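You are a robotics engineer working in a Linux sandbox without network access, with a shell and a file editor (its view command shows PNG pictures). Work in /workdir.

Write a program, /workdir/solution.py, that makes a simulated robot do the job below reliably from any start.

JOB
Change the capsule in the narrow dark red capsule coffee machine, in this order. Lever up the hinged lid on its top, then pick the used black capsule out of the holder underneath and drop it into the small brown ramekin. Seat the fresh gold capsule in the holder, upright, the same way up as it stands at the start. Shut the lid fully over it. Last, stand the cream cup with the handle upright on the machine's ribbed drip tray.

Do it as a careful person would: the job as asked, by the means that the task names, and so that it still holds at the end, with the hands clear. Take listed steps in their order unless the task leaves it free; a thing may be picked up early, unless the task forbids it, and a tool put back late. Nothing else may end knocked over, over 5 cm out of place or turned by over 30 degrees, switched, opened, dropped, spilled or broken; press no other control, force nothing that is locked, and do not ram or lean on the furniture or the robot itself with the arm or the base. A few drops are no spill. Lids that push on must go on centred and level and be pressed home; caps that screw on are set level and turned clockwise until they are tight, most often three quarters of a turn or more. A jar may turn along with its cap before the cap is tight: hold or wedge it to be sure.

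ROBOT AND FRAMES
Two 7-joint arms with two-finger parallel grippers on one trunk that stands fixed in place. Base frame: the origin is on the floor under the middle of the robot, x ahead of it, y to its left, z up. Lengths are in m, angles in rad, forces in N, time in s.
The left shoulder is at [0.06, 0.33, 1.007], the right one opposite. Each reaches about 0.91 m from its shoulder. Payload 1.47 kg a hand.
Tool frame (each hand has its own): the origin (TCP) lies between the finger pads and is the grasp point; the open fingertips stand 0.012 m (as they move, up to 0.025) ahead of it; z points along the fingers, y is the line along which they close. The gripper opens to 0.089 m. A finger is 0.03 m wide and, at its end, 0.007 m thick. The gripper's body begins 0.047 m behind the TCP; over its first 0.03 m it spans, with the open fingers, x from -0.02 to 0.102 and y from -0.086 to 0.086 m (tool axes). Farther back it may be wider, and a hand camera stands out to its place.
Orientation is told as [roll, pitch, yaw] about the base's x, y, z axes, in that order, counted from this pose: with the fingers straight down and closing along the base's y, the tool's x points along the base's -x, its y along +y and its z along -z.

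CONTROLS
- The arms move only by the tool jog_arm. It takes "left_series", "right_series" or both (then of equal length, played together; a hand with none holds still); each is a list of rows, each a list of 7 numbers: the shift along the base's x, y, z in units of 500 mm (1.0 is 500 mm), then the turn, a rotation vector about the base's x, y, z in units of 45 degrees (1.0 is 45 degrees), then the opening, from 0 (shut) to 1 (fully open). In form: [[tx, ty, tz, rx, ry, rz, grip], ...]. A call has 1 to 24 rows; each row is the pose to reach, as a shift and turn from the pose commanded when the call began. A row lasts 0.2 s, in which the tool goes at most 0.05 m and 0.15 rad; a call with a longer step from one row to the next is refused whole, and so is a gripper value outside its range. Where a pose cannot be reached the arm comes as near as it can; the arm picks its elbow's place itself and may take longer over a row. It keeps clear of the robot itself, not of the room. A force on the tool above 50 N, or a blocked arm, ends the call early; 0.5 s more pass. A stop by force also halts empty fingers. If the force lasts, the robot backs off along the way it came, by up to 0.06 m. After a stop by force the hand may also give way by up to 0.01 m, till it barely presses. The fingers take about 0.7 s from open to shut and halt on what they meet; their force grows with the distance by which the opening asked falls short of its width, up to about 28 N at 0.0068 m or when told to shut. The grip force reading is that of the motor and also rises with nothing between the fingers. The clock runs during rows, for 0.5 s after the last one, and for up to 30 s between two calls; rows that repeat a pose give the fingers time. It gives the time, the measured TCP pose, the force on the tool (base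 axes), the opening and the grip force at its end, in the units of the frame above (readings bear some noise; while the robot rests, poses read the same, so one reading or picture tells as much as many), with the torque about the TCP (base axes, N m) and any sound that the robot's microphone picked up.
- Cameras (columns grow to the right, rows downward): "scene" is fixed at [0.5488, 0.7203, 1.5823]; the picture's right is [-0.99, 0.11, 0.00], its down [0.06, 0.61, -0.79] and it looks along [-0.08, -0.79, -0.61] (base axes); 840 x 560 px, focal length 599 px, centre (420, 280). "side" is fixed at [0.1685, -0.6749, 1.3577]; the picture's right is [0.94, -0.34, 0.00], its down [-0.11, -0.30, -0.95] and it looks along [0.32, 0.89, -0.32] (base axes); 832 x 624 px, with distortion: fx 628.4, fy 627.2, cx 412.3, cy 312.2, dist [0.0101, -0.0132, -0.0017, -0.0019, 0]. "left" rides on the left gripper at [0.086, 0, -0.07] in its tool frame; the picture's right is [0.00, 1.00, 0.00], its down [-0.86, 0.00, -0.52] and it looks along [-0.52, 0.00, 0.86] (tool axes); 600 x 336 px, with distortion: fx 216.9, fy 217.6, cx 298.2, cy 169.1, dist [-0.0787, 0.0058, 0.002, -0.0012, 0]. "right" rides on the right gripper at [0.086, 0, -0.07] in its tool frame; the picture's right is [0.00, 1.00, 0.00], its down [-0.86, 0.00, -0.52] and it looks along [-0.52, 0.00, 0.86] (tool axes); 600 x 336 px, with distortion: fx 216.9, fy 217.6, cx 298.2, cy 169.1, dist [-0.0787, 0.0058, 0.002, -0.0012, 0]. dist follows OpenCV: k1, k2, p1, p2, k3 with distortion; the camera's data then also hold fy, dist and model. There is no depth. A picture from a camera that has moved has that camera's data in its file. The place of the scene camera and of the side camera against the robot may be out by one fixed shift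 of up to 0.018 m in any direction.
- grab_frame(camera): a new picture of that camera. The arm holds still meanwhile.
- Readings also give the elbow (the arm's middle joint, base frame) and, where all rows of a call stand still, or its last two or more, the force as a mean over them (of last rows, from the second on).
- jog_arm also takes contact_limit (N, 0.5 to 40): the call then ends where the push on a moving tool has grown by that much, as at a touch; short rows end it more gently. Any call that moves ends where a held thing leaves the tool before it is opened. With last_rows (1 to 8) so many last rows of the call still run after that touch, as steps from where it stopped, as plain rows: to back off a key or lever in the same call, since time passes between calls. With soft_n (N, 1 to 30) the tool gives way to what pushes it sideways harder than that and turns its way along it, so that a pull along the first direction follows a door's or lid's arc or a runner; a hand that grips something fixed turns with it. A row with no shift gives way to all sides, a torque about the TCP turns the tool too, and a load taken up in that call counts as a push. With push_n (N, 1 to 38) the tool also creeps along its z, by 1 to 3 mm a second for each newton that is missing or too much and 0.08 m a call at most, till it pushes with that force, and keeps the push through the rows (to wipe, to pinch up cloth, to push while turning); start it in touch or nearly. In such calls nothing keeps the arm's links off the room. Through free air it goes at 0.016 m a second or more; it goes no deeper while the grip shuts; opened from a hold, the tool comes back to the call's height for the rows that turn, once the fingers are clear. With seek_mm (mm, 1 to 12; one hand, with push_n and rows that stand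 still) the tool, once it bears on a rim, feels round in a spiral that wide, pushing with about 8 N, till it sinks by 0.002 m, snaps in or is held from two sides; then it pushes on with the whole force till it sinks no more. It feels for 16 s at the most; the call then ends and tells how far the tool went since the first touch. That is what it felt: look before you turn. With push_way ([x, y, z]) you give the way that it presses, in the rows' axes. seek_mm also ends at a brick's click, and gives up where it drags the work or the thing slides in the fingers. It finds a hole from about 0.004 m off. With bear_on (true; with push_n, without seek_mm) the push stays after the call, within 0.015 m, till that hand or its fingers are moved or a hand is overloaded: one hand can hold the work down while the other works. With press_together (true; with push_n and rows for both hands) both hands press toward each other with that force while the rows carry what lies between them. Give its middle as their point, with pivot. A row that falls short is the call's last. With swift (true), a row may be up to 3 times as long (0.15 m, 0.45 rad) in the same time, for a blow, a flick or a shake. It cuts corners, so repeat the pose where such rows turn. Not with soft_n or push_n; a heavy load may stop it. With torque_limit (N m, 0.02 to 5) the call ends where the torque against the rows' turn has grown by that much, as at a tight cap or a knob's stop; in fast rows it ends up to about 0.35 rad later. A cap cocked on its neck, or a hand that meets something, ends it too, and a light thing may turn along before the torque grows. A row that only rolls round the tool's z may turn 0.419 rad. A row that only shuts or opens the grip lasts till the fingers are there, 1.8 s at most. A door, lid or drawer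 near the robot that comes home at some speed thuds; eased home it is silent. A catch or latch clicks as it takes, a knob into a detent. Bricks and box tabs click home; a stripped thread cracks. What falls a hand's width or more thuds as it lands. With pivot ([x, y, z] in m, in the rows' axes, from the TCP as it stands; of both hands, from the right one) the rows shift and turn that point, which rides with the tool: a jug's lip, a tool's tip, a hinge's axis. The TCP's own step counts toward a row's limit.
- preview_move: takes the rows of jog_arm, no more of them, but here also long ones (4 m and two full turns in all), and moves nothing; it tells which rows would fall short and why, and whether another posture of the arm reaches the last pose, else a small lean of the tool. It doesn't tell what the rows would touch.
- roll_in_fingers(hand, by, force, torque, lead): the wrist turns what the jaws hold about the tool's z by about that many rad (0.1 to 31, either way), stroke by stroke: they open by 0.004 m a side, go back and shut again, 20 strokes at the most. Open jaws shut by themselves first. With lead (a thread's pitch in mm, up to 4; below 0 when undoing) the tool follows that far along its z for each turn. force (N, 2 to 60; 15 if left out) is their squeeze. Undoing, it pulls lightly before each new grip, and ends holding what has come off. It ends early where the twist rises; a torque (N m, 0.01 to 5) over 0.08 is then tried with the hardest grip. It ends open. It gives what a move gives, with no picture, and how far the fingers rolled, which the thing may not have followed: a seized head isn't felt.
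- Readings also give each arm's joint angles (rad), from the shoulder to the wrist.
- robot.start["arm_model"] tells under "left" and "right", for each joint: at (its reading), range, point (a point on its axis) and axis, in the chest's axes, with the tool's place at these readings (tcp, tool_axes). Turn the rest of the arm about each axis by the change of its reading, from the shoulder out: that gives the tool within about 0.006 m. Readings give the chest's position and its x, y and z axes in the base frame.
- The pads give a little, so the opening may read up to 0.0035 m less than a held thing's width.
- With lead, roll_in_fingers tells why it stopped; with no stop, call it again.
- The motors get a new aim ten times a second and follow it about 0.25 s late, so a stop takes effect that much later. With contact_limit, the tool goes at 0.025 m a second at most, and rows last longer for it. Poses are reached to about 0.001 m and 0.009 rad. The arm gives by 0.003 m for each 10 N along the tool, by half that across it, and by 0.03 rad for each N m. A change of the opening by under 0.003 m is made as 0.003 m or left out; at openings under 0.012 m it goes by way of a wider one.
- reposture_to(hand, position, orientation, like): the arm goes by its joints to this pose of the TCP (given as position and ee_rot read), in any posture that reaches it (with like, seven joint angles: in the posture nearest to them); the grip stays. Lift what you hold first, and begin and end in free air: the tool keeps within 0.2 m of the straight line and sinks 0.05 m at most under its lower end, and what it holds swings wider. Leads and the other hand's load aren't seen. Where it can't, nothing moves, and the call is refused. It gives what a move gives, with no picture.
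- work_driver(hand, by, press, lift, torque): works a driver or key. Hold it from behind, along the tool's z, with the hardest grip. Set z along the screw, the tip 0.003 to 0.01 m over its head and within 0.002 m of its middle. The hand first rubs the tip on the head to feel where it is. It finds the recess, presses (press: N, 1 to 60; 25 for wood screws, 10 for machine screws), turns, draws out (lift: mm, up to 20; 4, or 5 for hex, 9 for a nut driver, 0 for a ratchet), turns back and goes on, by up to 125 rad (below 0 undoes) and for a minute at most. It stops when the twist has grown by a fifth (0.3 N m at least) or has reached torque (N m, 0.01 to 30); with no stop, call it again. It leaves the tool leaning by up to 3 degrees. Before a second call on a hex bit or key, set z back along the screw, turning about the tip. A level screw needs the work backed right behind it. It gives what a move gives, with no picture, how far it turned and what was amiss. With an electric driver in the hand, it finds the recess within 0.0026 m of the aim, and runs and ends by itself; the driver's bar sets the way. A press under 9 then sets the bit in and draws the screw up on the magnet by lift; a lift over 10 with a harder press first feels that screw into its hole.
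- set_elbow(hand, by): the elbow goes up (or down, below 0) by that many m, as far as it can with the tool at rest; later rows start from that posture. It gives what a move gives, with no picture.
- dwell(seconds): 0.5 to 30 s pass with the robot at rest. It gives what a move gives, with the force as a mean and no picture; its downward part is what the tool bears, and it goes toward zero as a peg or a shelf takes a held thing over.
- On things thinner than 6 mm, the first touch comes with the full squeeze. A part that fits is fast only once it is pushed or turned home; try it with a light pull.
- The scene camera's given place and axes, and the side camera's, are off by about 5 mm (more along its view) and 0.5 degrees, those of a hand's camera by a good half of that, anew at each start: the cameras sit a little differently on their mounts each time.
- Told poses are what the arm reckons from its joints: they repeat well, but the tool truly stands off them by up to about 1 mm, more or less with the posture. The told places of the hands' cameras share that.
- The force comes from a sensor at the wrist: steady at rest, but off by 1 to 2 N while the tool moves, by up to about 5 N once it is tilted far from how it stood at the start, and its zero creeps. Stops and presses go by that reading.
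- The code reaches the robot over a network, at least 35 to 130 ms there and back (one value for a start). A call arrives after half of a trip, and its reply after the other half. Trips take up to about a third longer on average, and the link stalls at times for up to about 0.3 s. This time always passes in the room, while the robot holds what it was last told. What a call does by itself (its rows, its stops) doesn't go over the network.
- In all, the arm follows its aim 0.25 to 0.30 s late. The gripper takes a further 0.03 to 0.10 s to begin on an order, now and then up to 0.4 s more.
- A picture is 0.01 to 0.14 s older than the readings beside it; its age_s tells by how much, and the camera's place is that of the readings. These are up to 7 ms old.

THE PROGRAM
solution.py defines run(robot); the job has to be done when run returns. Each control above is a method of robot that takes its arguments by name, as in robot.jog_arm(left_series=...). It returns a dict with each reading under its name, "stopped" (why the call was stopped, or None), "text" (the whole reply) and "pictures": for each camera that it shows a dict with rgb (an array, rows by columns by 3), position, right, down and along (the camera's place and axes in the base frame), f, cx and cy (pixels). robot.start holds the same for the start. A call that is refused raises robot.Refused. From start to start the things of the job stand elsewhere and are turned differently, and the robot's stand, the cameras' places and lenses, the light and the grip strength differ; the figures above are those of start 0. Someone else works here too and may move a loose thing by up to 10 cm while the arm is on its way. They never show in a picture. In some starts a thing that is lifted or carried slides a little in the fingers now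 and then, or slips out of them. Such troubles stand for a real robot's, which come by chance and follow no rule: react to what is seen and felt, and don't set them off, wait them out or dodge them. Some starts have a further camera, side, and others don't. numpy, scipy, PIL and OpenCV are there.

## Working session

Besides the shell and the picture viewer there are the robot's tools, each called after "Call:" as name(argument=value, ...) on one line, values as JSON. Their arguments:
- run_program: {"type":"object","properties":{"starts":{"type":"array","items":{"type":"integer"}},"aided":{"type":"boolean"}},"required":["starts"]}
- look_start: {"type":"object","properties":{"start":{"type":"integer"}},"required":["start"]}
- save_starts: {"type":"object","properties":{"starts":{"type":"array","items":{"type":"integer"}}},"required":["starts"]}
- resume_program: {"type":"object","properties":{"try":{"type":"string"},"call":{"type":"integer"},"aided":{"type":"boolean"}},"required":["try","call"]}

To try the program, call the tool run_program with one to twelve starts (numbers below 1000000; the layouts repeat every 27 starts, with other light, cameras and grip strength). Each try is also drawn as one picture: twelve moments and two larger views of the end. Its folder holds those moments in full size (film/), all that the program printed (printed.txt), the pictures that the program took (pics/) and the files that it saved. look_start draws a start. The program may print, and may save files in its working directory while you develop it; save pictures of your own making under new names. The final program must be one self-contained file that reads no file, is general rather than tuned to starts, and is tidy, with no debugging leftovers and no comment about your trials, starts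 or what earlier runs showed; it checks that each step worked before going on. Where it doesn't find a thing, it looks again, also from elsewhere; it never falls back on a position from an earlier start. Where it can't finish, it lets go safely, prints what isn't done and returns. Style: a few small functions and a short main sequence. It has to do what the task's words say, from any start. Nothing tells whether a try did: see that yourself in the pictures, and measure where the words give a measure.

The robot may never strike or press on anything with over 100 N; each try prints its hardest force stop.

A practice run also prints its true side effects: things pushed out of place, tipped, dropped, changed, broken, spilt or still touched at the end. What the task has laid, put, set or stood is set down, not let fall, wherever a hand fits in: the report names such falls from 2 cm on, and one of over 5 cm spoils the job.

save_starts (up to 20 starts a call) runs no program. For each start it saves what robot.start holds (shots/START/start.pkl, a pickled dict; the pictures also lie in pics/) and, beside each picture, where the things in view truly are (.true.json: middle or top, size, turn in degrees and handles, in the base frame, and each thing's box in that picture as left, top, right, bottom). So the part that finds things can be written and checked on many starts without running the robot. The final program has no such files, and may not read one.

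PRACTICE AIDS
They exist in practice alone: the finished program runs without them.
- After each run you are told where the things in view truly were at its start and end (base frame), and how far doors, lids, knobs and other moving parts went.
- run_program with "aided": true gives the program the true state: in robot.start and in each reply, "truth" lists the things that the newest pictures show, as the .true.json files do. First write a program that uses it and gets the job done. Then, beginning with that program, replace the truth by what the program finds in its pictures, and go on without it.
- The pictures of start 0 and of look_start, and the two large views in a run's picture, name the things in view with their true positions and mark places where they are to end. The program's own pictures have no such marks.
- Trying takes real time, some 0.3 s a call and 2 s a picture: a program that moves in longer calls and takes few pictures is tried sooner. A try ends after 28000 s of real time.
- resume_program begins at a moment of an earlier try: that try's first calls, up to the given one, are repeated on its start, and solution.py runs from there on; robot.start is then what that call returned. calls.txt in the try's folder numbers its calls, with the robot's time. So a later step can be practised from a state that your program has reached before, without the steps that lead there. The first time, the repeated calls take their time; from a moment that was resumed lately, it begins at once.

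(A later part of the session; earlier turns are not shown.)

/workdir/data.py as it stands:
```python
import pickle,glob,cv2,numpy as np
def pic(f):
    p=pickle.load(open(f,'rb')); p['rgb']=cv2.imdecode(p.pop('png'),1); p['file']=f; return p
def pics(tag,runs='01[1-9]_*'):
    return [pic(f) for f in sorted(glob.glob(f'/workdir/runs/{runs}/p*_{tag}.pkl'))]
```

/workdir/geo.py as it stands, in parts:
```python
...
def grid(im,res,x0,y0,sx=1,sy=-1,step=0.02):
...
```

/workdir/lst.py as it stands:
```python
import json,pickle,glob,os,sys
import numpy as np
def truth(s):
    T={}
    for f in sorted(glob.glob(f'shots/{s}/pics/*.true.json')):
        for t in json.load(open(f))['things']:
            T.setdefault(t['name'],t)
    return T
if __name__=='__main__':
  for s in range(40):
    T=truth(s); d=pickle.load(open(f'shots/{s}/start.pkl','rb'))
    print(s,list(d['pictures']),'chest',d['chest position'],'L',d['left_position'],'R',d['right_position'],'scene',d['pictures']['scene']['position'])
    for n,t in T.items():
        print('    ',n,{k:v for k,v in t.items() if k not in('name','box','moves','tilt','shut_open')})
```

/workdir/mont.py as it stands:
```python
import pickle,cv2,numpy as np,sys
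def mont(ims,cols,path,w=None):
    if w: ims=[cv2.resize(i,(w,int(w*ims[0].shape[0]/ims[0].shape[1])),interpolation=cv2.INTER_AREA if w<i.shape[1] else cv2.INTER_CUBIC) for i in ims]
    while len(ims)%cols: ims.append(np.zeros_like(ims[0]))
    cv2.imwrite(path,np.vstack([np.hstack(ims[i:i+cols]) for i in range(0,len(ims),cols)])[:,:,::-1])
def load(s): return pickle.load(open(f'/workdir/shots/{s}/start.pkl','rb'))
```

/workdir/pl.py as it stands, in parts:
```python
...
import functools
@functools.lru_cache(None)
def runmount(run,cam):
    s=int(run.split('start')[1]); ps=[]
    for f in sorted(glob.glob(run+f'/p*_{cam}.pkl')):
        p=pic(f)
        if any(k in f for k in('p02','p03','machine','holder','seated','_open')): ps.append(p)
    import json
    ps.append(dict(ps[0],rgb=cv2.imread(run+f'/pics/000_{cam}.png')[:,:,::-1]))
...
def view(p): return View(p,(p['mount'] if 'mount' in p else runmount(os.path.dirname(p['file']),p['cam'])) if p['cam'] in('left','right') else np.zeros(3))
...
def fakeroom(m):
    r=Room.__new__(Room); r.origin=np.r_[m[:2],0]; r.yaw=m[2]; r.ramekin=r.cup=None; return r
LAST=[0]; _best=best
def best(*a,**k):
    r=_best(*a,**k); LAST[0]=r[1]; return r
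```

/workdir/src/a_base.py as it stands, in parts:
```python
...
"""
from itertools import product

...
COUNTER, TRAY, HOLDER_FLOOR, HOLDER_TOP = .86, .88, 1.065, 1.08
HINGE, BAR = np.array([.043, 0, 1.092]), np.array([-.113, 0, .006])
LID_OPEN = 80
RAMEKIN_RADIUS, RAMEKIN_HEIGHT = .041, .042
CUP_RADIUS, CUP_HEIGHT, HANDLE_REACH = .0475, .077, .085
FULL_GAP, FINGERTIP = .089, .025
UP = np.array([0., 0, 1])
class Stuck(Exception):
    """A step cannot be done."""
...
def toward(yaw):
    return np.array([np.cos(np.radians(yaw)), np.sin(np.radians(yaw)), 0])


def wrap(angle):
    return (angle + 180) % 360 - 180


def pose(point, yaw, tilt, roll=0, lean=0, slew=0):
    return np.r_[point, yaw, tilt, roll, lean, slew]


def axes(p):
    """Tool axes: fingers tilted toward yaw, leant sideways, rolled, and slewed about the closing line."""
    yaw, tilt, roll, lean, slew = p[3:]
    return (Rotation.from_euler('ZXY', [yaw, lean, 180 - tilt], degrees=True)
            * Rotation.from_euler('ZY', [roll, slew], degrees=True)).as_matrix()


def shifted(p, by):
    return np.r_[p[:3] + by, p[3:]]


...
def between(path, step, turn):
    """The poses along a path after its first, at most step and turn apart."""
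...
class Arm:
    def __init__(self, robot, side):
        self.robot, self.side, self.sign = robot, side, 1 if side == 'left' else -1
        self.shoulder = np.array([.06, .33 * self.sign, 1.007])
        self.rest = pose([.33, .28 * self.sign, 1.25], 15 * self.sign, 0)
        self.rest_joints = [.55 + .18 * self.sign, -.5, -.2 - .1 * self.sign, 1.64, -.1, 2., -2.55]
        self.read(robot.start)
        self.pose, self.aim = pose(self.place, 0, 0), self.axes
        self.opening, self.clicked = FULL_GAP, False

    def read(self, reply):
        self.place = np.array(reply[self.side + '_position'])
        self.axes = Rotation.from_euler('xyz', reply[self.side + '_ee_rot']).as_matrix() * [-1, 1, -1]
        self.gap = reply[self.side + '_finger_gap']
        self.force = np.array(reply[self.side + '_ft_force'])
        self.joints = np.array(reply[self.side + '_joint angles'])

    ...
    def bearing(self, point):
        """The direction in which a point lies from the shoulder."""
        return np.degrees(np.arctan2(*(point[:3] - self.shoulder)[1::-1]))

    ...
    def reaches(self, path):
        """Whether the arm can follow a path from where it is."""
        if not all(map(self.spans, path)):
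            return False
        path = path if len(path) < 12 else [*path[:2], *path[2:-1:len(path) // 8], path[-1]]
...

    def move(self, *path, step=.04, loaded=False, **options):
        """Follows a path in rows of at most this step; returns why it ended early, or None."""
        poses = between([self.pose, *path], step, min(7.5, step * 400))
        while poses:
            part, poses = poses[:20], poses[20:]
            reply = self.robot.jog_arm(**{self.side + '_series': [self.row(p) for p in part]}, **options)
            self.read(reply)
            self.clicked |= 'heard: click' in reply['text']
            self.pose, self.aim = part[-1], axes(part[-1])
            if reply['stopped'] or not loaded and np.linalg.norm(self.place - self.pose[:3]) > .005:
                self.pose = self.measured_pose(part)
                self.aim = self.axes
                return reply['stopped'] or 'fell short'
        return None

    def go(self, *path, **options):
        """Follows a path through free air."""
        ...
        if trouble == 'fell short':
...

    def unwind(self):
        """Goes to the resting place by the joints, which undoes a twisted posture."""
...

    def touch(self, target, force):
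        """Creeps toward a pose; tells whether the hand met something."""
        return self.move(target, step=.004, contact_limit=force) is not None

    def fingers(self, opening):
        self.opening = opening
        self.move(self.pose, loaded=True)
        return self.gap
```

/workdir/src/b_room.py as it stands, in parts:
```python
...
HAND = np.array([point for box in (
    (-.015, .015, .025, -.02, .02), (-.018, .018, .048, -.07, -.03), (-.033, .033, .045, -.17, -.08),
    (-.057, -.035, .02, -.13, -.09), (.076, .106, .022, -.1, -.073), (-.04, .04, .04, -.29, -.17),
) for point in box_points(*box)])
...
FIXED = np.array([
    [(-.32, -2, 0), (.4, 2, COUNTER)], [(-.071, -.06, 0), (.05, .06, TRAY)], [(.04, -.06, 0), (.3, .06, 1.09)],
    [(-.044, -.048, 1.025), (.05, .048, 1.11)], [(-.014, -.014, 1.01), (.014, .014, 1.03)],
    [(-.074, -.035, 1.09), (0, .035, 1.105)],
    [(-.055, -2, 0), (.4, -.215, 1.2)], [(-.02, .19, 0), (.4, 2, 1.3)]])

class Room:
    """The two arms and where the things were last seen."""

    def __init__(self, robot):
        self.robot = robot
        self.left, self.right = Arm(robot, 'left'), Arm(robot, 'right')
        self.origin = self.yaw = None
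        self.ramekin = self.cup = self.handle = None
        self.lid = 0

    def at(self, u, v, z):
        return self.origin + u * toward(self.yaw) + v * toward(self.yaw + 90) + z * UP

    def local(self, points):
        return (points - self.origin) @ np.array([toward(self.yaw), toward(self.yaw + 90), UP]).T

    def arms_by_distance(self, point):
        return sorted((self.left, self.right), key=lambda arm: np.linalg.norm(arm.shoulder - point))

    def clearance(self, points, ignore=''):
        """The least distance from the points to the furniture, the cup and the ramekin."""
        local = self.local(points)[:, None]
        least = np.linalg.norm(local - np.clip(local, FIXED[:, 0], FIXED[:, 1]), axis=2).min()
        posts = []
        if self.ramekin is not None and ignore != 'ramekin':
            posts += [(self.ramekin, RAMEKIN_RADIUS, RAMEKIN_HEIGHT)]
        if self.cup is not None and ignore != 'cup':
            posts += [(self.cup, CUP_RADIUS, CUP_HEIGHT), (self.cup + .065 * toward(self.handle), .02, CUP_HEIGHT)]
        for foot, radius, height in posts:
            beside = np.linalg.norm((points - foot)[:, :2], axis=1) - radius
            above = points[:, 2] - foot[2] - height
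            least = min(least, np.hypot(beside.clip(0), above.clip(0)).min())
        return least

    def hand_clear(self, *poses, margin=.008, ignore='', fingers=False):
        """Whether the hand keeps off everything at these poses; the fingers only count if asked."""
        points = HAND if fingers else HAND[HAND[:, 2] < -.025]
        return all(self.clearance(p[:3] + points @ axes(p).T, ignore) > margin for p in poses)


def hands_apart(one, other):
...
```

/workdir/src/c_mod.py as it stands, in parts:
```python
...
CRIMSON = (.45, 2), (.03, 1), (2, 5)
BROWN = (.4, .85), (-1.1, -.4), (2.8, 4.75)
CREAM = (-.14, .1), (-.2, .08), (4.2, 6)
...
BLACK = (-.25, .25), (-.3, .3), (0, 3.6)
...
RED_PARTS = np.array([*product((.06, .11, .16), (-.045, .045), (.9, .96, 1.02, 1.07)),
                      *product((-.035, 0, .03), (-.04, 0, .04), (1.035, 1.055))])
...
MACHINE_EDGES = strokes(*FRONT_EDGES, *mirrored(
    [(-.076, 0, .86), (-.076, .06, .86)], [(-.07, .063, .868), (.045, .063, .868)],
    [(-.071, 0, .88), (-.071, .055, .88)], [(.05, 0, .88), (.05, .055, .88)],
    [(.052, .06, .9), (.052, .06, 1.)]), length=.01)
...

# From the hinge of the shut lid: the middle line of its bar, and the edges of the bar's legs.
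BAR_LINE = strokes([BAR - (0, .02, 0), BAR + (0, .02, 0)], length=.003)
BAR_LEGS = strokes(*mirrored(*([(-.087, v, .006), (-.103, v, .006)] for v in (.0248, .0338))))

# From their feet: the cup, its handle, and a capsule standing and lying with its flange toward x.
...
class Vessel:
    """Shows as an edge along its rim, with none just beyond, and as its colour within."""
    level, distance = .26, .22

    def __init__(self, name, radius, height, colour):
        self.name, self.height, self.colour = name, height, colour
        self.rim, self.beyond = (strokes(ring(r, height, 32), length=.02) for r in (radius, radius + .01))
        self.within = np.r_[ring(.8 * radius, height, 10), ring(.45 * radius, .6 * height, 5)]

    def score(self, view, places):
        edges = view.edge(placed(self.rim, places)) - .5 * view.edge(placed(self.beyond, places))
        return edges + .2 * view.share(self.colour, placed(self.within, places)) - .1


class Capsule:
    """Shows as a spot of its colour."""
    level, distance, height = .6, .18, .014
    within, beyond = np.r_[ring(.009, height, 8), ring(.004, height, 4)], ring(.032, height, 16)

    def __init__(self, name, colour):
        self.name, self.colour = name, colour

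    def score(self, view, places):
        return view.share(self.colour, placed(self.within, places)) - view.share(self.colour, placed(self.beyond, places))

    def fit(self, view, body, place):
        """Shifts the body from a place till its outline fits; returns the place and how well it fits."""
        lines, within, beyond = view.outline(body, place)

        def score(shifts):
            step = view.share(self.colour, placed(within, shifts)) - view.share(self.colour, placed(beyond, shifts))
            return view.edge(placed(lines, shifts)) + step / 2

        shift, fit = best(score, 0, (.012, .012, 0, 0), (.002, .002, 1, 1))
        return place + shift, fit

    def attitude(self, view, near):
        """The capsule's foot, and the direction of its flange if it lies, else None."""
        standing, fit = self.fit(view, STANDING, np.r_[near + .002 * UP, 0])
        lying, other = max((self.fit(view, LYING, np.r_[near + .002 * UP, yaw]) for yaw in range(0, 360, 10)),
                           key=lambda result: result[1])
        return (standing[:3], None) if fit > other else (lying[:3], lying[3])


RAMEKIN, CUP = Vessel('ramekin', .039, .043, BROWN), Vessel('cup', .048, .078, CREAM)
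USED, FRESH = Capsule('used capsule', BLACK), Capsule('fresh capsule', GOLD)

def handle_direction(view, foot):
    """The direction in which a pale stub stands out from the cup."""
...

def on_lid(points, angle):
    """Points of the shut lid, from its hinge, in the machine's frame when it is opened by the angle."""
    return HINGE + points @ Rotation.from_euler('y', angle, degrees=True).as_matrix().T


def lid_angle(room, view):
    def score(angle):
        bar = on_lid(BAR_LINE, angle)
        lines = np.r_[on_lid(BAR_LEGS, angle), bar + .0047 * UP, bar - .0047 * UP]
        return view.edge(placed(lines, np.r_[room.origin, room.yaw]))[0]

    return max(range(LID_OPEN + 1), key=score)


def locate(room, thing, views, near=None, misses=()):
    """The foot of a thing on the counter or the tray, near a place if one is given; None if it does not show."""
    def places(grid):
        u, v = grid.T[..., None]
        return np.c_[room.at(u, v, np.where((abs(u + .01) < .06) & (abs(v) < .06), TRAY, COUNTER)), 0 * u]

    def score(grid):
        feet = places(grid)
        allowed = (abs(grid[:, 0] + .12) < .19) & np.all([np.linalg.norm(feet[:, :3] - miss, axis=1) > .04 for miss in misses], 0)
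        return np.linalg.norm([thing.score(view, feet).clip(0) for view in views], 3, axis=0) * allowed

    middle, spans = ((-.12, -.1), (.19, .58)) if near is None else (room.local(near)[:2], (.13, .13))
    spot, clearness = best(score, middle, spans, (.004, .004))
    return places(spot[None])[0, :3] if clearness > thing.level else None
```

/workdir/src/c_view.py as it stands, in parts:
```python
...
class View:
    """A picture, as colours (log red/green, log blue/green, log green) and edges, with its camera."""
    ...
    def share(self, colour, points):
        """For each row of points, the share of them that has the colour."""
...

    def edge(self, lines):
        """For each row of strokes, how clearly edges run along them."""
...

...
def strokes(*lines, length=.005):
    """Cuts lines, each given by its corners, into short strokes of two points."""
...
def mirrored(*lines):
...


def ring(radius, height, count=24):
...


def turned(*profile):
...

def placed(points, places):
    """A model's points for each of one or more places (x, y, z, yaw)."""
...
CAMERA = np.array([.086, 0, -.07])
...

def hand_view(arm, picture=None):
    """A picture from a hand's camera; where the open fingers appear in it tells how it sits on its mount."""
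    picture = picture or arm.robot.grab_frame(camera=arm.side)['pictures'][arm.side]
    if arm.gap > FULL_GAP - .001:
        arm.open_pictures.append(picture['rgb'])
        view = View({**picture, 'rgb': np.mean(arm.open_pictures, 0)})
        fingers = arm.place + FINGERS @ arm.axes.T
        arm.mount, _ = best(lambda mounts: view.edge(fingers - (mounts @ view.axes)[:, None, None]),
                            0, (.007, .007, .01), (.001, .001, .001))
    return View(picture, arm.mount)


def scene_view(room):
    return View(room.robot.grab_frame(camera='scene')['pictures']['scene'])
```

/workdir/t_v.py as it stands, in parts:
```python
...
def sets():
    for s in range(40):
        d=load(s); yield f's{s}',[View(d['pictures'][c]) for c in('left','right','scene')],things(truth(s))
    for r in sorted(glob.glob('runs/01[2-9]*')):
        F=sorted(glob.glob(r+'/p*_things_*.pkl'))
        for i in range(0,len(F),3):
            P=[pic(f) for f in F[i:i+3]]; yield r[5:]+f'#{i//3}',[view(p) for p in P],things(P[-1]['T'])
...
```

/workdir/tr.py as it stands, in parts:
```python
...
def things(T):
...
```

```bash
cd /workdir && cp -r src old/src_pre_wire && python3 - <<'E'
import re
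s=open('pl.py').read()
s=s.replace("@functools.lru_cache(None)\ndef runmount(run,cam):\n","@functools.lru_cache(None)\ndef runmount(run,cam):\n    f=run+f'/mount_{cam}.npy'\n    if not os.path.exists(f): np.save(f,_runmount(run,cam))\n    return np.load(f)\ndef _runmount(run,cam):\n")
open('pl.py','w').write(s)
E
cat > t_m.py <<'E'
from t_v import *
def machine_from_afar(views):
    def redness(places): return np.mean([view.share(CRIMSON, placed(RED_PARTS, places)) for view in views], 0)
    def fit(places): return np.mean([view.edge(placed(MACHINE_EDGES, places)) for view in views[:2]], 0) + .3 * redness(places)
    p0, red = best(redness, (.6, 0, 0, 0), (.3, .7, 0, 90), (.025, .025, 1, 15), 1)
    p, f = best(fit, p0, (.08, .08, 0, 55), (.005, .005, 1, 5), 2)
    return p0,red,p,f
DISH=Vessel('dish',.069,.021,CREAM); DISH.level=-1
for r in sorted(glob.glob('runs/01[34]*')):
    F=sorted(glob.glob(r+'/p*_things_*.pkl'))
    for i in range(0,len(F),3):
        P=[pic(f) for f in F[i:i+3]]; P=P[1:]+P[:1]; V=[view(p) for p in P]; o=things(P[1]['T']); t=time.time()
        p0,red,p,f=machine_from_afar(V); t=time.time()-t; m=o['machine']; R=fakeroom(m)
        d=locate(R,DISH,V); s=LAST[0]; locate(R,DISH,V,None,[d])
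        print(r[5:],i,(p0[:2]-m[:2])*1000,p0[3]-m[2],round(red,2),'|',(p[:2]-m[:2])*1000,round(p[3]-m[2],1),round(f,2),round(t,1),'dish',R.local(d)[:2]*1000,round(s,2),round(LAST[0],2),flush=True)
E
time python3 t_m.py
```

```text
013_start13 0 [115.  10.] 75.0 0.38 | [125.    2.5] 85.0 0.24 1.8 dish [-137.  149.] 0.42 0.22
013_start13 3 [ 13. -40.] 45.0 0.42 | [-2.  -2.5] 0.0 0.44 1.7 dish [-142.  148.] 0.4 0.22
013_start15 0 [ 15. -40.] 45.0 0.36 | [0. 0.] 0.0 0.44 1.7 dish [-133.  149.] 0.57 0.24
013_start15 3 [ 14. -16.] 30.0 0.4 | [-1.   1.5] 0.0 0.49 1.7 dish [-134.  148.] 0.57 0.24
013_start16 0 [-44.  -4.] 15.0 0.34 | [-4.  1.] 0.0 0.38 1.8 dish [-129.  162.] 0.48 0.26
013_start16 3 [30. 71.] -30.0 0.24 | [-5.  1.] 0.0 0.29 1.8 dish [-130.  162.] 0.47 0.26
013_start16 6 [30. 71.] -30.0 0.24 | [-5.  1.] 0.0 0.29 1.7 dish [-130.  162.] 0.47 0.26
013_start19 0 [ 15. -40.] 30.0 0.31 | [-0.  0.] 0.0 0.37 1.6 dish [-145.  155.] 0.45 0.22
013_start19 3 [-35. -16.] 15.0 0.39 | [0.  1.5] 0.0 0.43 1.6 dish [-145.  154.] 0.47 0.21
013_start22 0 [-35. -40.] 15.0 0.44 | [-2.5 -5. ] 0.0 0.37 1.5 dish [-141.  150.] 0.47 0.23
013_start22 3 [-36.  34.] -15.0 0.53 | [-1.  4.] 0.0 0.43 1.6 dish [-144.  149.] 0.48 0.21
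013_start25 0 [-35. -40.] 15.0 0.39 | [0. 0.] 0.0 0.4 1.5 dish [-129.  144.] 0.47 0.24
013_start25 3 [-36.  34.] -15.0 0.45 | [-1. -1.] 0.0 0.44 1.5 dish [-138.  149.] 0.44 0.27
013_start3 0 [-35. -40.] 15.0 0.31 | [-2.5 -5. ] 0.0 0.39 1.5 dish [-139.  147.] 0.57 0.24
013_start3 3 [-35. -42.] 15.0 0.33 | [-2.5 -4.5] -2.5 0.4 1.5 dish [-139.  145.] 0.59 0.24
013_start4 0 [115. -15.] 75.0 0.38 | [122.5   5. ] 85.0 0.27 1.5 dish [-135.  149.] 0.46 0.24
013_start4 3 [-11. -17.] 31.0 0.43 | [-3.5  0.5] 1.0 0.47 1.6 dish [-142.  142.] 0.48 0.24
013_start7 0 [-10.  10.] -60.0 0.26 | [-2.5 -2.5] 0.0 0.38 1.6 dish [-144.  148.] 0.45 0.24
013_start7 3 [-36.  34.] -15.0 0.28 | [-3.5 -3.5] 0.0 0.38 1.5 dish [-145.  147.] 0.46 0.24
014_start1 0 [-10. -40.] 30.0 0.42 | [0. 0.] 0.0 0.44 1.6 dish [-127.  158.] 0.45 0.26
014_start10 0 [-35. -15.] 15.0 0.42 | [-2.5 -2.5] 0.0 0.44 1.6 dish [-135.  151.] 0.43 0.2
014_start11 0 [-10.  60.] -45.0 0.33 | [-2.5 -2.5] 0.0 0.37 1.6 dish [-135.  149.] 0.44 0.22
014_start14 0 [-10. -40.] 30.0 0.34 | [-2.5 -5. ] 0.0 0.38 1.6 dish [-139.  149.] 0.46 0.21
014_start16 0 [-44.  -4.] 15.0 0.34 | [-4.  1.] 0.0 0.38 1.6 dish [-129.  162.] 0.48 0.25
014_start17 0 [115. -15.] 75.0 0.38 | [122.5  10. ] 85.0 0.25 1.6 dish [-137.  152.] 0.54 0.21
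014_start18 0 [-10. -40.] 30.0 0.29 | [-2.5 -2.5] -2.5 0.35 1.6 dish [-133.  151.] 0.43 0.28
014_start2 0 [-35. -15.] -15.0 0.43 | [-2.5  2.5] 0.0 0.43 1.6 dish [-136.  152.] 0.45 0.24
014_start20 0 [-10. -40.] 30.0 0.26 | [-2.5  0. ] 0.0 0.33 1.6 dish [-133.  149.] 0.44 0.3
014_start21 0 [ 15. -40.] 30.0 0.33 | [ 2.5 -2.5] 0.0 0.36 1.6 dish [-133.  156.] 0.43 0.21
014_start6 0 [ 15. -40.] 45.0 0.35 | [2.5 2.5] 0.0 0.37 1.6 dish [-138.  148.] 0.48 0.21
014_start9 0 [ 65. -15.] 45.0 0.26 | [-2.5 -2.5] 0.0 0.38 1.6 dish [-136.  146.] 0.47 0.2
real	2m25.414s
user	2m24.553s
sys	0m0.306s
```

```bash
cd /workdir && python3 - <<'E'
s=open('src/a_base.py').read()
s=s.replace('''RAMEKIN_RADIUS, RAMEKIN_HEIGHT = .041, .042
''','''RAMEKIN_RADIUS, RAMEKIN_HEIGHT = .041, .042
DISH_RADIUS, DISH_HEIGHT = .07, .021
''')
s=s.replace('''def wrap(angle):
    return (angle + 180) % 360 - 180
''','''def wrap(angle):
    return (angle + 180) % 360 - 180


def apart(one, other):
    """The level distance between two places; infinite if either is unknown."""
    return np.inf if one is None or other is None else np.linalg.norm(one[:2] - other[:2])
''')
s=s.replace('''        self.opening, self.clicked = FULL_GAP, False
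''','''        self.opening, self.clicked = FULL_GAP, False
        self.load = None  # the middle of what the hand carries, in tool axes
        self.open_pictures, self.mount = [robot.start['pictures'][side]['rgb']], np.zeros(3)
''')
s=s.replace("self.clicked |= 'heard: click' in reply['text']","self.clicked |= 'click' in reply['text']")
s=s.replace('''        """Creeps toward a pose; tells whether the hand met something."""
        return self.move(target, step=.004, contact_limit=force) is not None
''','''        """Creeps toward a pose; tells whether the hand met something."""
        stopped = self.move(target, step=.004, contact_limit=force)
        if self.load is not None and self.gap < .003:
            raise Stuck('the load has slipped from the fingers')
        return stopped is not None
''')
open('src/a_base.py','w').write(s)

s=open('src/b_room.py').read()
a=s.index('class Room:')
s=s[:a]+'''class Room:
    """The two arms and where the things were last seen."""

    def __init__(self, robot):
        self.robot = robot
        self.arms = Arm(robot, 'left'), Arm(robot, 'right')
        self.origin = self.yaw = self.views = None
        self.ramekin = self.dish = self.cup = self.handle = None
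        self.lid = 0

    def at(self, u, v, z):
        return self.origin + u * toward(self.yaw) + v * toward(self.yaw + 90) + z * UP

    def local(self, points):
        return (points - self.origin) @ np.array([toward(self.yaw), toward(self.yaw + 90), UP]).T

    def arms_by_distance(self, point):
        return sorted(self.arms, key=lambda arm: apart(arm.shoulder, point))

    def clearance(self, points, ignore=''):
        """The least distance from the points to the furniture and the crockery."""
        local = self.local(points)[:, None]
        least = np.linalg.norm(local - np.clip(local, FIXED[:, 0], FIXED[:, 1]), axis=2).min()
        handle = None if self.cup is None else self.cup + .065 * toward(self.handle)
        for name, foot, radius, height in (
                ('ramekin', self.ramekin, RAMEKIN_RADIUS, RAMEKIN_HEIGHT), ('dish', self.dish, DISH_RADIUS, DISH_HEIGHT),
                ('cup', self.cup, CUP_RADIUS, CUP_HEIGHT), ('cup', handle, .02, CUP_HEIGHT)):
            if foot is not None and name not in ignore:
                beside = np.linalg.norm((points - foot)[:, :2], axis=1) - radius
                above = points[:, 2] - foot[2] - height
                least = min(least, np.hypot(beside.clip(0), above.clip(0)).min())
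        return least

    def hand_clear(self, *poses, margin=.008, ignore='', fingers=False):
        """Whether the hand keeps off everything at these poses; the fingers only count if asked."""
        points = HAND if fingers else HAND[HAND[:, 2] < -.025]
        return all(self.clearance(p[:3] + points @ axes(p).T, ignore) > margin for p in poses)

    def way_clear(self, *path, **options):
        return self.hand_clear(*between(path, .03, 15), **options)


def hands_apart(one, other):
    a, b = (p[:3] + HAND @ axes(p).T for p in (one, other))
    return cdist(a, b).min()


def first_reached(arm, paths):
    """The first of the paths that the arm can follow from where it is, or None."""
    return next((path for path in paths if arm.reaches(path)), None)


def withdraw(room, arm):
    """Brings a hand that is free of the work to its resting place."""
    if np.linalg.norm(arm.pose[:3] - arm.rest[:3]) < .01:
        return
    if room.origin is not None:
        u, v, z = room.local(arm.pose[:3])
        exits = [np.r_[room.at(min(u, -.15), v, max(z, height)), arm.pose[3:]] for height in (1.06, 1., 0)]
        arm.move(next((p for p in exits if room.way_clear(arm.pose, p, margin=.004)), exits[-1]))
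    if arm.reaches([arm.rest]):
        arm.move(arm.rest)
    else:
        arm.move(np.r_[arm.rest[:2] + .3 * (arm.pose[:2] - arm.rest[:2]), max(arm.pose[2], 1.15), arm.pose[3:]])
    if np.abs(arm.joints - arm.rest_joints).max() > .8 or np.linalg.norm(arm.place - arm.rest[:3]) > .01:
        arm.unwind()


def make_room(room, arm):
    withdraw(room, room.arms[arm.side == 'left'])


def approach(room, arm, goal):
    """Takes an open hand to a pose, by way of its resting place if it cannot go there directly."""
    make_room(room, arm)
    if not (room.way_clear(arm.pose, goal) and arm.reaches([goal])):
        withdraw(room, arm)
    arm.opening = FULL_GAP
    arm.go(goal)


'''
open('src/b_room.py','w').write(s)

s=open('src/c_view.py').read()
s=s.replace('''def hand_view(arm, picture=None):''','''def hand_view(arm):''').replace("picture = picture or arm.robot","picture = arm.robot")
s=s[:s.index('def scene_view')]
open('src/c_view.py','w').write(s)

s=open('src/c_mod.py').read()
s=s.replace("level, distance = .26, .22","level, distance = .24, .22")
a=s.index('class Capsule:'); b=s.index('    def fit(self')
s=s[:a]+'''class Capsule:
    """Shows as a spot of its colour that runs on in no direction."""
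    level, distance, height = .4, .18, .014
    within = turned((.004, height), (.009, height), (.013, height))[::3]
    around = ring(.036, height)[1:]

    def __init__(self, name, colour):
        self.name, self.colour = name, colour

    def score(self, view, places):
        around = view.share(self.colour, placed(self.around, places).reshape(-1, 2, 3)).reshape(len(places), -1)
        return view.share(self.colour, placed(self.within, places)) - .7 * around.max(1) - .5 * around.mean(1)

'''+s[b:]
s=s.replace('''RAMEKIN, CUP = Vessel('ramekin', .039, .043, BROWN), Vessel('cup', .048, .078, CREAM)
''','''RAMEKIN = Vessel('ramekin', .039, .043, BROWN)
DISH = Vessel('dish', .069, .021, CREAM)
CUP = Vessel('cup', .048, .078, CREAM)
''')
a=s.index('def on_lid')
s=s[:a]+'''def lid_angle(room, view):
    def score(angle):
        turn = Rotation.from_euler('y', angle, degrees=True).as_matrix()
        bar = BAR_LINE @ turn.T
        lines = HINGE + np.r_[LID_EDGES @ turn.T, bar + .0047 * UP, bar - .0047 * UP]
        place = np.r_[room.origin, room.yaw]
        return view.edge(placed(lines, place))[0] + .1 * view.share(BLACK, placed(HINGE + LID_BODY @ turn.T, place))[0]

    return max(range(LID_OPEN + 1), key=score)


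def machine_from_afar(views):
    """The machine's place (x, y, 0, yaw), by its colour and then by its edges; None if it does not show."""
    def redness(places):
        return np.mean([view.share(CRIMSON, placed(RED_PARTS, places)) for view in views], 0)

    def score(places):
        return np.mean([view.edge(placed(MACHINE_EDGES, places)) for view in views[:2]], 0) + .3 * redness(places)

    guesses = [best(redness, (.6, 0, 0, yaw), (.3, .7, 0, 0), (.02, .02, 1, 1), 1)[0] for yaw in range(-72, 73, 24)]
    place, fit = max((best(score, guess, (.06, .06, 0, 12), (.005, .005, 1, 4), 2) for guess in guesses),
                     key=lambda result: result[1])
    return place if fit > .25 else None


def fit_machine(room, view, edges):
    """Corrects the machine's place by these of its edges."""
    place, fit = best(lambda places: view.edge(placed(edges, places)), np.r_[room.origin, room.yaw],
                      (.02, .02, 0, 6), (.002, .002, 1, 1.5))
    if fit < .25:
        raise Stuck('the machine does not show where it was')
    room.origin, room.yaw = place[:3], place[3]


def locate(room, thing, views, near=None, misses=(), surely=True):
    """The foot of a thing on the counter or the tray, near a place if one is given; None if it does not surely show."""
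    def places(grid):
        u, v = grid.T[..., None]
        return np.c_[room.at(u, v, np.where((abs(u + .01) < .06) & (abs(v) < .06), TRAY, COUNTER)), 0 * u]

    def score(grid):
        feet = places(grid)
        allowed = (abs(grid[:, 0] + .12) < .19) & np.all([np.linalg.norm(feet[:, :3] - miss, axis=1) > .04 for miss in misses], 0)
        return np.linalg.norm([thing.score(view, feet).clip(0) for view in views], 3, axis=0) * allowed

    middle, spans = ((-.12, -.1), (.19, .58)) if near is None else (room.local(near)[:2], (.13, .13))
    spot, clearness = best(score, middle, spans, (.004, .004))
    return places(spot[None])[0, :3] if clearness > thing.level or not surely else None


'''
s=s.replace('''# From the hinge of the shut lid: the middle line of its bar, and the edges of the bar's legs.
BAR_LINE = strokes([BAR - (0, .02, 0), BAR + (0, .02, 0)], length=.003)
BAR_LEGS = strokes(*mirrored(*([(-.087, v, .006), (-.103, v, .006)] for v in (.0248, .0338))))
''','''# From the hinge of the shut lid: the middle line of its bar, its other edges, and points within it.
BAR_LINE = strokes([BAR - (0, .02, 0), BAR + (0, .02, 0)], length=.003)
LID_EDGES = strokes(*mirrored(*([(-.087, v, .006), (-.103, v, .006)] for v in (.0248, .0338)),
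                              [(-.04, .041, -.011), (-.075, .041, -.011)], [(-.081, 0, -.011), (-.081, .035, -.011)]))
LID_BODY = np.array(list(product((-.045, -.06, -.075), (-.035, .035), (0,))))
''')
open('src/c_mod.py','w').write(s)
E
cat > src/c_find.py <<'E'
# ---------------------------------------------------------------- looking for things

def survey(room, aside=0):
    """Views the counter from the scene camera and from both hands; empty hands are held high for it."""
    for arm in room.arms:
        if arm.load is None:
            withdraw(room, arm)
            if aside or arm.opening < FULL_GAP:
                arm.opening = FULL_GAP
                arm.go(shifted(arm.rest, (0, aside, 0)))
    room.views = [*map(hand_view, room.arms), View(room.robot.grab_frame(camera='scene')['pictures']['scene'])]
    return room.views


def surveys(room):
    """The latest views of the counter, then new ones from other places."""
    yield room.views
    for aside in (0, .12, -.12):
        yield survey(room, aside)


def look_pose(point, yaw, slant, distance):
    """The pose in which a hand's camera sees a point, clear of the fingers, at a slant from straight above."""
    p = pose(point, yaw, slant - 19)
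    slant = np.radians(slant)
    return shifted(p, distance * (np.cos(slant) * UP - np.sin(slant) * toward(yaw)) - axes(p) @ CAMERA)


def close_views(room, thing, foot):
    """Views of a thing from close by, the steepest first."""
    for arm in room.arms_by_distance(foot):
        make_room(room, arm)
        for slant, turn in product((5, 20, 35, 50), (15, 45, 75, 105)):
            p = look_pose(foot + .75 * thing.height * UP, arm.bearing(foot) + arm.sign * turn, slant, thing.distance)
            if room.hand_clear(p, margin=.02, fingers=True) and arm.reaches([p]):
                approach(room, arm, p)
                yield hand_view(arm)


def find(room, thing):
    """Spots a thing from afar and makes sure of it from close by; returns the close view and the thing's foot."""
    misses = []
    for views in surveys(room):
        for _ in range(2):
            guess = locate(room, thing, views, misses=misses)
            if guess is None:
                break
            for view in islice(close_views(room, thing, guess), 2):
                foot = locate(room, thing, [view], guess, misses)
                if apart(foot, guess) < .04:
                    return view, foot
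            misses += [guess] if foot is None else []
    raise Stuck(f'the {thing.name} is not to be seen')


def find_ramekin(room):
    room.ramekin = None
    room.ramekin = find(room, RAMEKIN)[1]


def find_cup(room):
    room.cup = None
    view, foot = find(room, CUP)
    room.cup, room.handle = foot, handle_direction(view, foot)


def look_at_front(room):
    """Measures the machine's place and the lid's angle from straight in front."""
    arm = room.arms_by_distance(room.origin)[0]
    approach(room, arm, pose(room.at(-.15, 0, 1.17), room.yaw, 35))
    view = hand_view(arm)
    fit_machine(room, view, MACHINE_EDGES)
    angle = lid_angle(room, view)
    room.lid = 0 if angle < 8 else LID_OPEN if angle > 68 else angle
    return view


def look_round(room):
    """Surveys the counter and takes a closer look at what is not where it was."""
    survey(room)
    place = next((place for place in map(machine_from_afar, surveys(room)) if place is not None), None)
    if place is None:
        raise Stuck('the machine is not to be seen')
    if apart(place, room.origin) > .015 or abs(place[3] - room.yaw) > 5:
        room.origin, room.yaw = place[:3], place[3]
        look_at_front(room)
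    room.dish = locate(room, DISH, room.views)
    if apart(locate(room, CUP, room.views), room.cup) > .03:
        find_cup(room)
    if apart(locate(room, RAMEKIN, room.views), room.ramekin) > .03:
        find_ramekin(room)


E
sed -i 's/^from itertools import product$/from itertools import islice, product/' src/a_base.py
```

```text
(no output)
```

```bash
cd /workdir && ls runs/013_start7/pics | head -12; python3 - <<'E'
import pickle,numpy as np
d=pickle.load(open('shots/0/start.pkl','rb'))
m=d['arm_model']['left']
print(type(m), m.keys() if isinstance(m,dict) else '')
print([j['range'] for j in m['joints']] if 'joints' in m else m)
P=np.array([[*pickle.load(open(f'shots/{s}/start.pkl','rb'))['left_position'],*pickle.load(open(f'shots/{s}/start.pkl','rb'))['right_position']] for s in range(40)])
print(P.min(0),P.max(0))
E
cat plan_test.py
```

```text
000_left.json
000_left.png
000_right.json
000_right.png
000_scene.json
000_scene.png
000_side.json
000_side.png
003_scene.json
003_scene.png
004_left.json
004_left.png
<class 'dict'> dict_keys(['at', 'range', 'point', 'axis', 'slides', 'tcp', 'tool_axes'])
{'at': [0.85451, -0.28693, -0.11484, 1.26379, -0.03857, 2.16072, -2.41606], 'range': [[-3.05433, 3.05433], [-2.02458, 2.05949], [-3.05433, 3.05433], [-0.05236, 3.15905], [-3.05433, 3.05433], [-1.65806, 3.10669], [-3.05433, 3.05433]], 'point': [[0.06, 0.33, 0.0], [0.06, 0.33, 0.0], [0.0055, 0.3926, 0.281], [0.0429, 0.3588, 0.2958], [0.2257, 0.2016, 0.5511], [0.2257, 0.2016, 0.5511], [0.2828, 0.1512, 0.4543]], 'axis': [[0.0, 0.0, -1.0], [0.7543, 0.6565, 0.0], [0.1858, -0.2135, -0.9591], [0.6772, 0.7351, -0.0324], [-0.6225, 0.5489, -0.5579], [0.6616, 0.7499, -0.0004], [-0.0012, 0.0016, 1.0]], 'slides': [False, False, False, False, False, False, False], 'tcp': [0.283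, 0.151, 0.3045], 'tool_axes': [[-1.0, -0.0026, -0.0012], [-0.0026, 1.0, -0.0016], [0.0012, -0.0016, -1.0]]}
[ 0.2515  0.0984  1.3106  0.2207 -0.3231  1.3105] [ 0.3272  0.5189  1.3439  0.3164 -0.0454  1.3397]
import solution as S, numpy as np, time
from lst import truth
from mont import load
class R:
    def __init__(s,k): s.start=load(k); s.T=truth(k); s.n=0
    def preview_move(s,**k): assert len(list(k.values())[0])<=24; s.n+=1; return {}
for k in range(27):
    r=R(k); room=S.Room(r); S.set_machine(room); S.set_things(room); t=time.time(); out=[k]
    lifter,holder=room.arms_by_distance(room.origin)
    holder.go=lambda *p,**k:out.append(p[0][3:6].round()); holder.touch=lambda *a:True; holder.move=lambda *a,**k:None
    try: S.hold_down(room,holder,lifter)
    except S.Stuck as e: out.append(str(e))
    lifter.pose=S.over(room.at(0,0,1.065),room.yaw,.028,.095)
    p=S.first_reached(lifter,S.drop_paths(room,lifter)); out.append(p and ('drop',p[1][2].round(3),p[-1][2:5].round(3)))
    g=np.r_[r.T['coffee capsule']['centre'][:2],.864]; w=S.low_way(room,lifter,S.over(g,room.yaw,0),lifter.pose); out.append(w and w[0][2].round(3))
    arm=room.arms_by_distance(room.cup)[0]; arm.pose=arm.rest
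    p=S.first_reached(arm,S.ways_to_tray(room,arm,(room.cup,room.handle))); kind='direct'
    if not p: p=S.first_reached(arm,S.ways_to_stage(room,arm)); kind='stage'
    out.append(p and (kind,p[1][3].round(),p[-1][3].round(),round(max(q[2] for q in p[2:])-.935,3),room.local(p[-1][:3])[:2].round(2)))
    print(*[str(o).replace('np.float64','').replace('array','') for o in out],round(time.time()-t,1))
```

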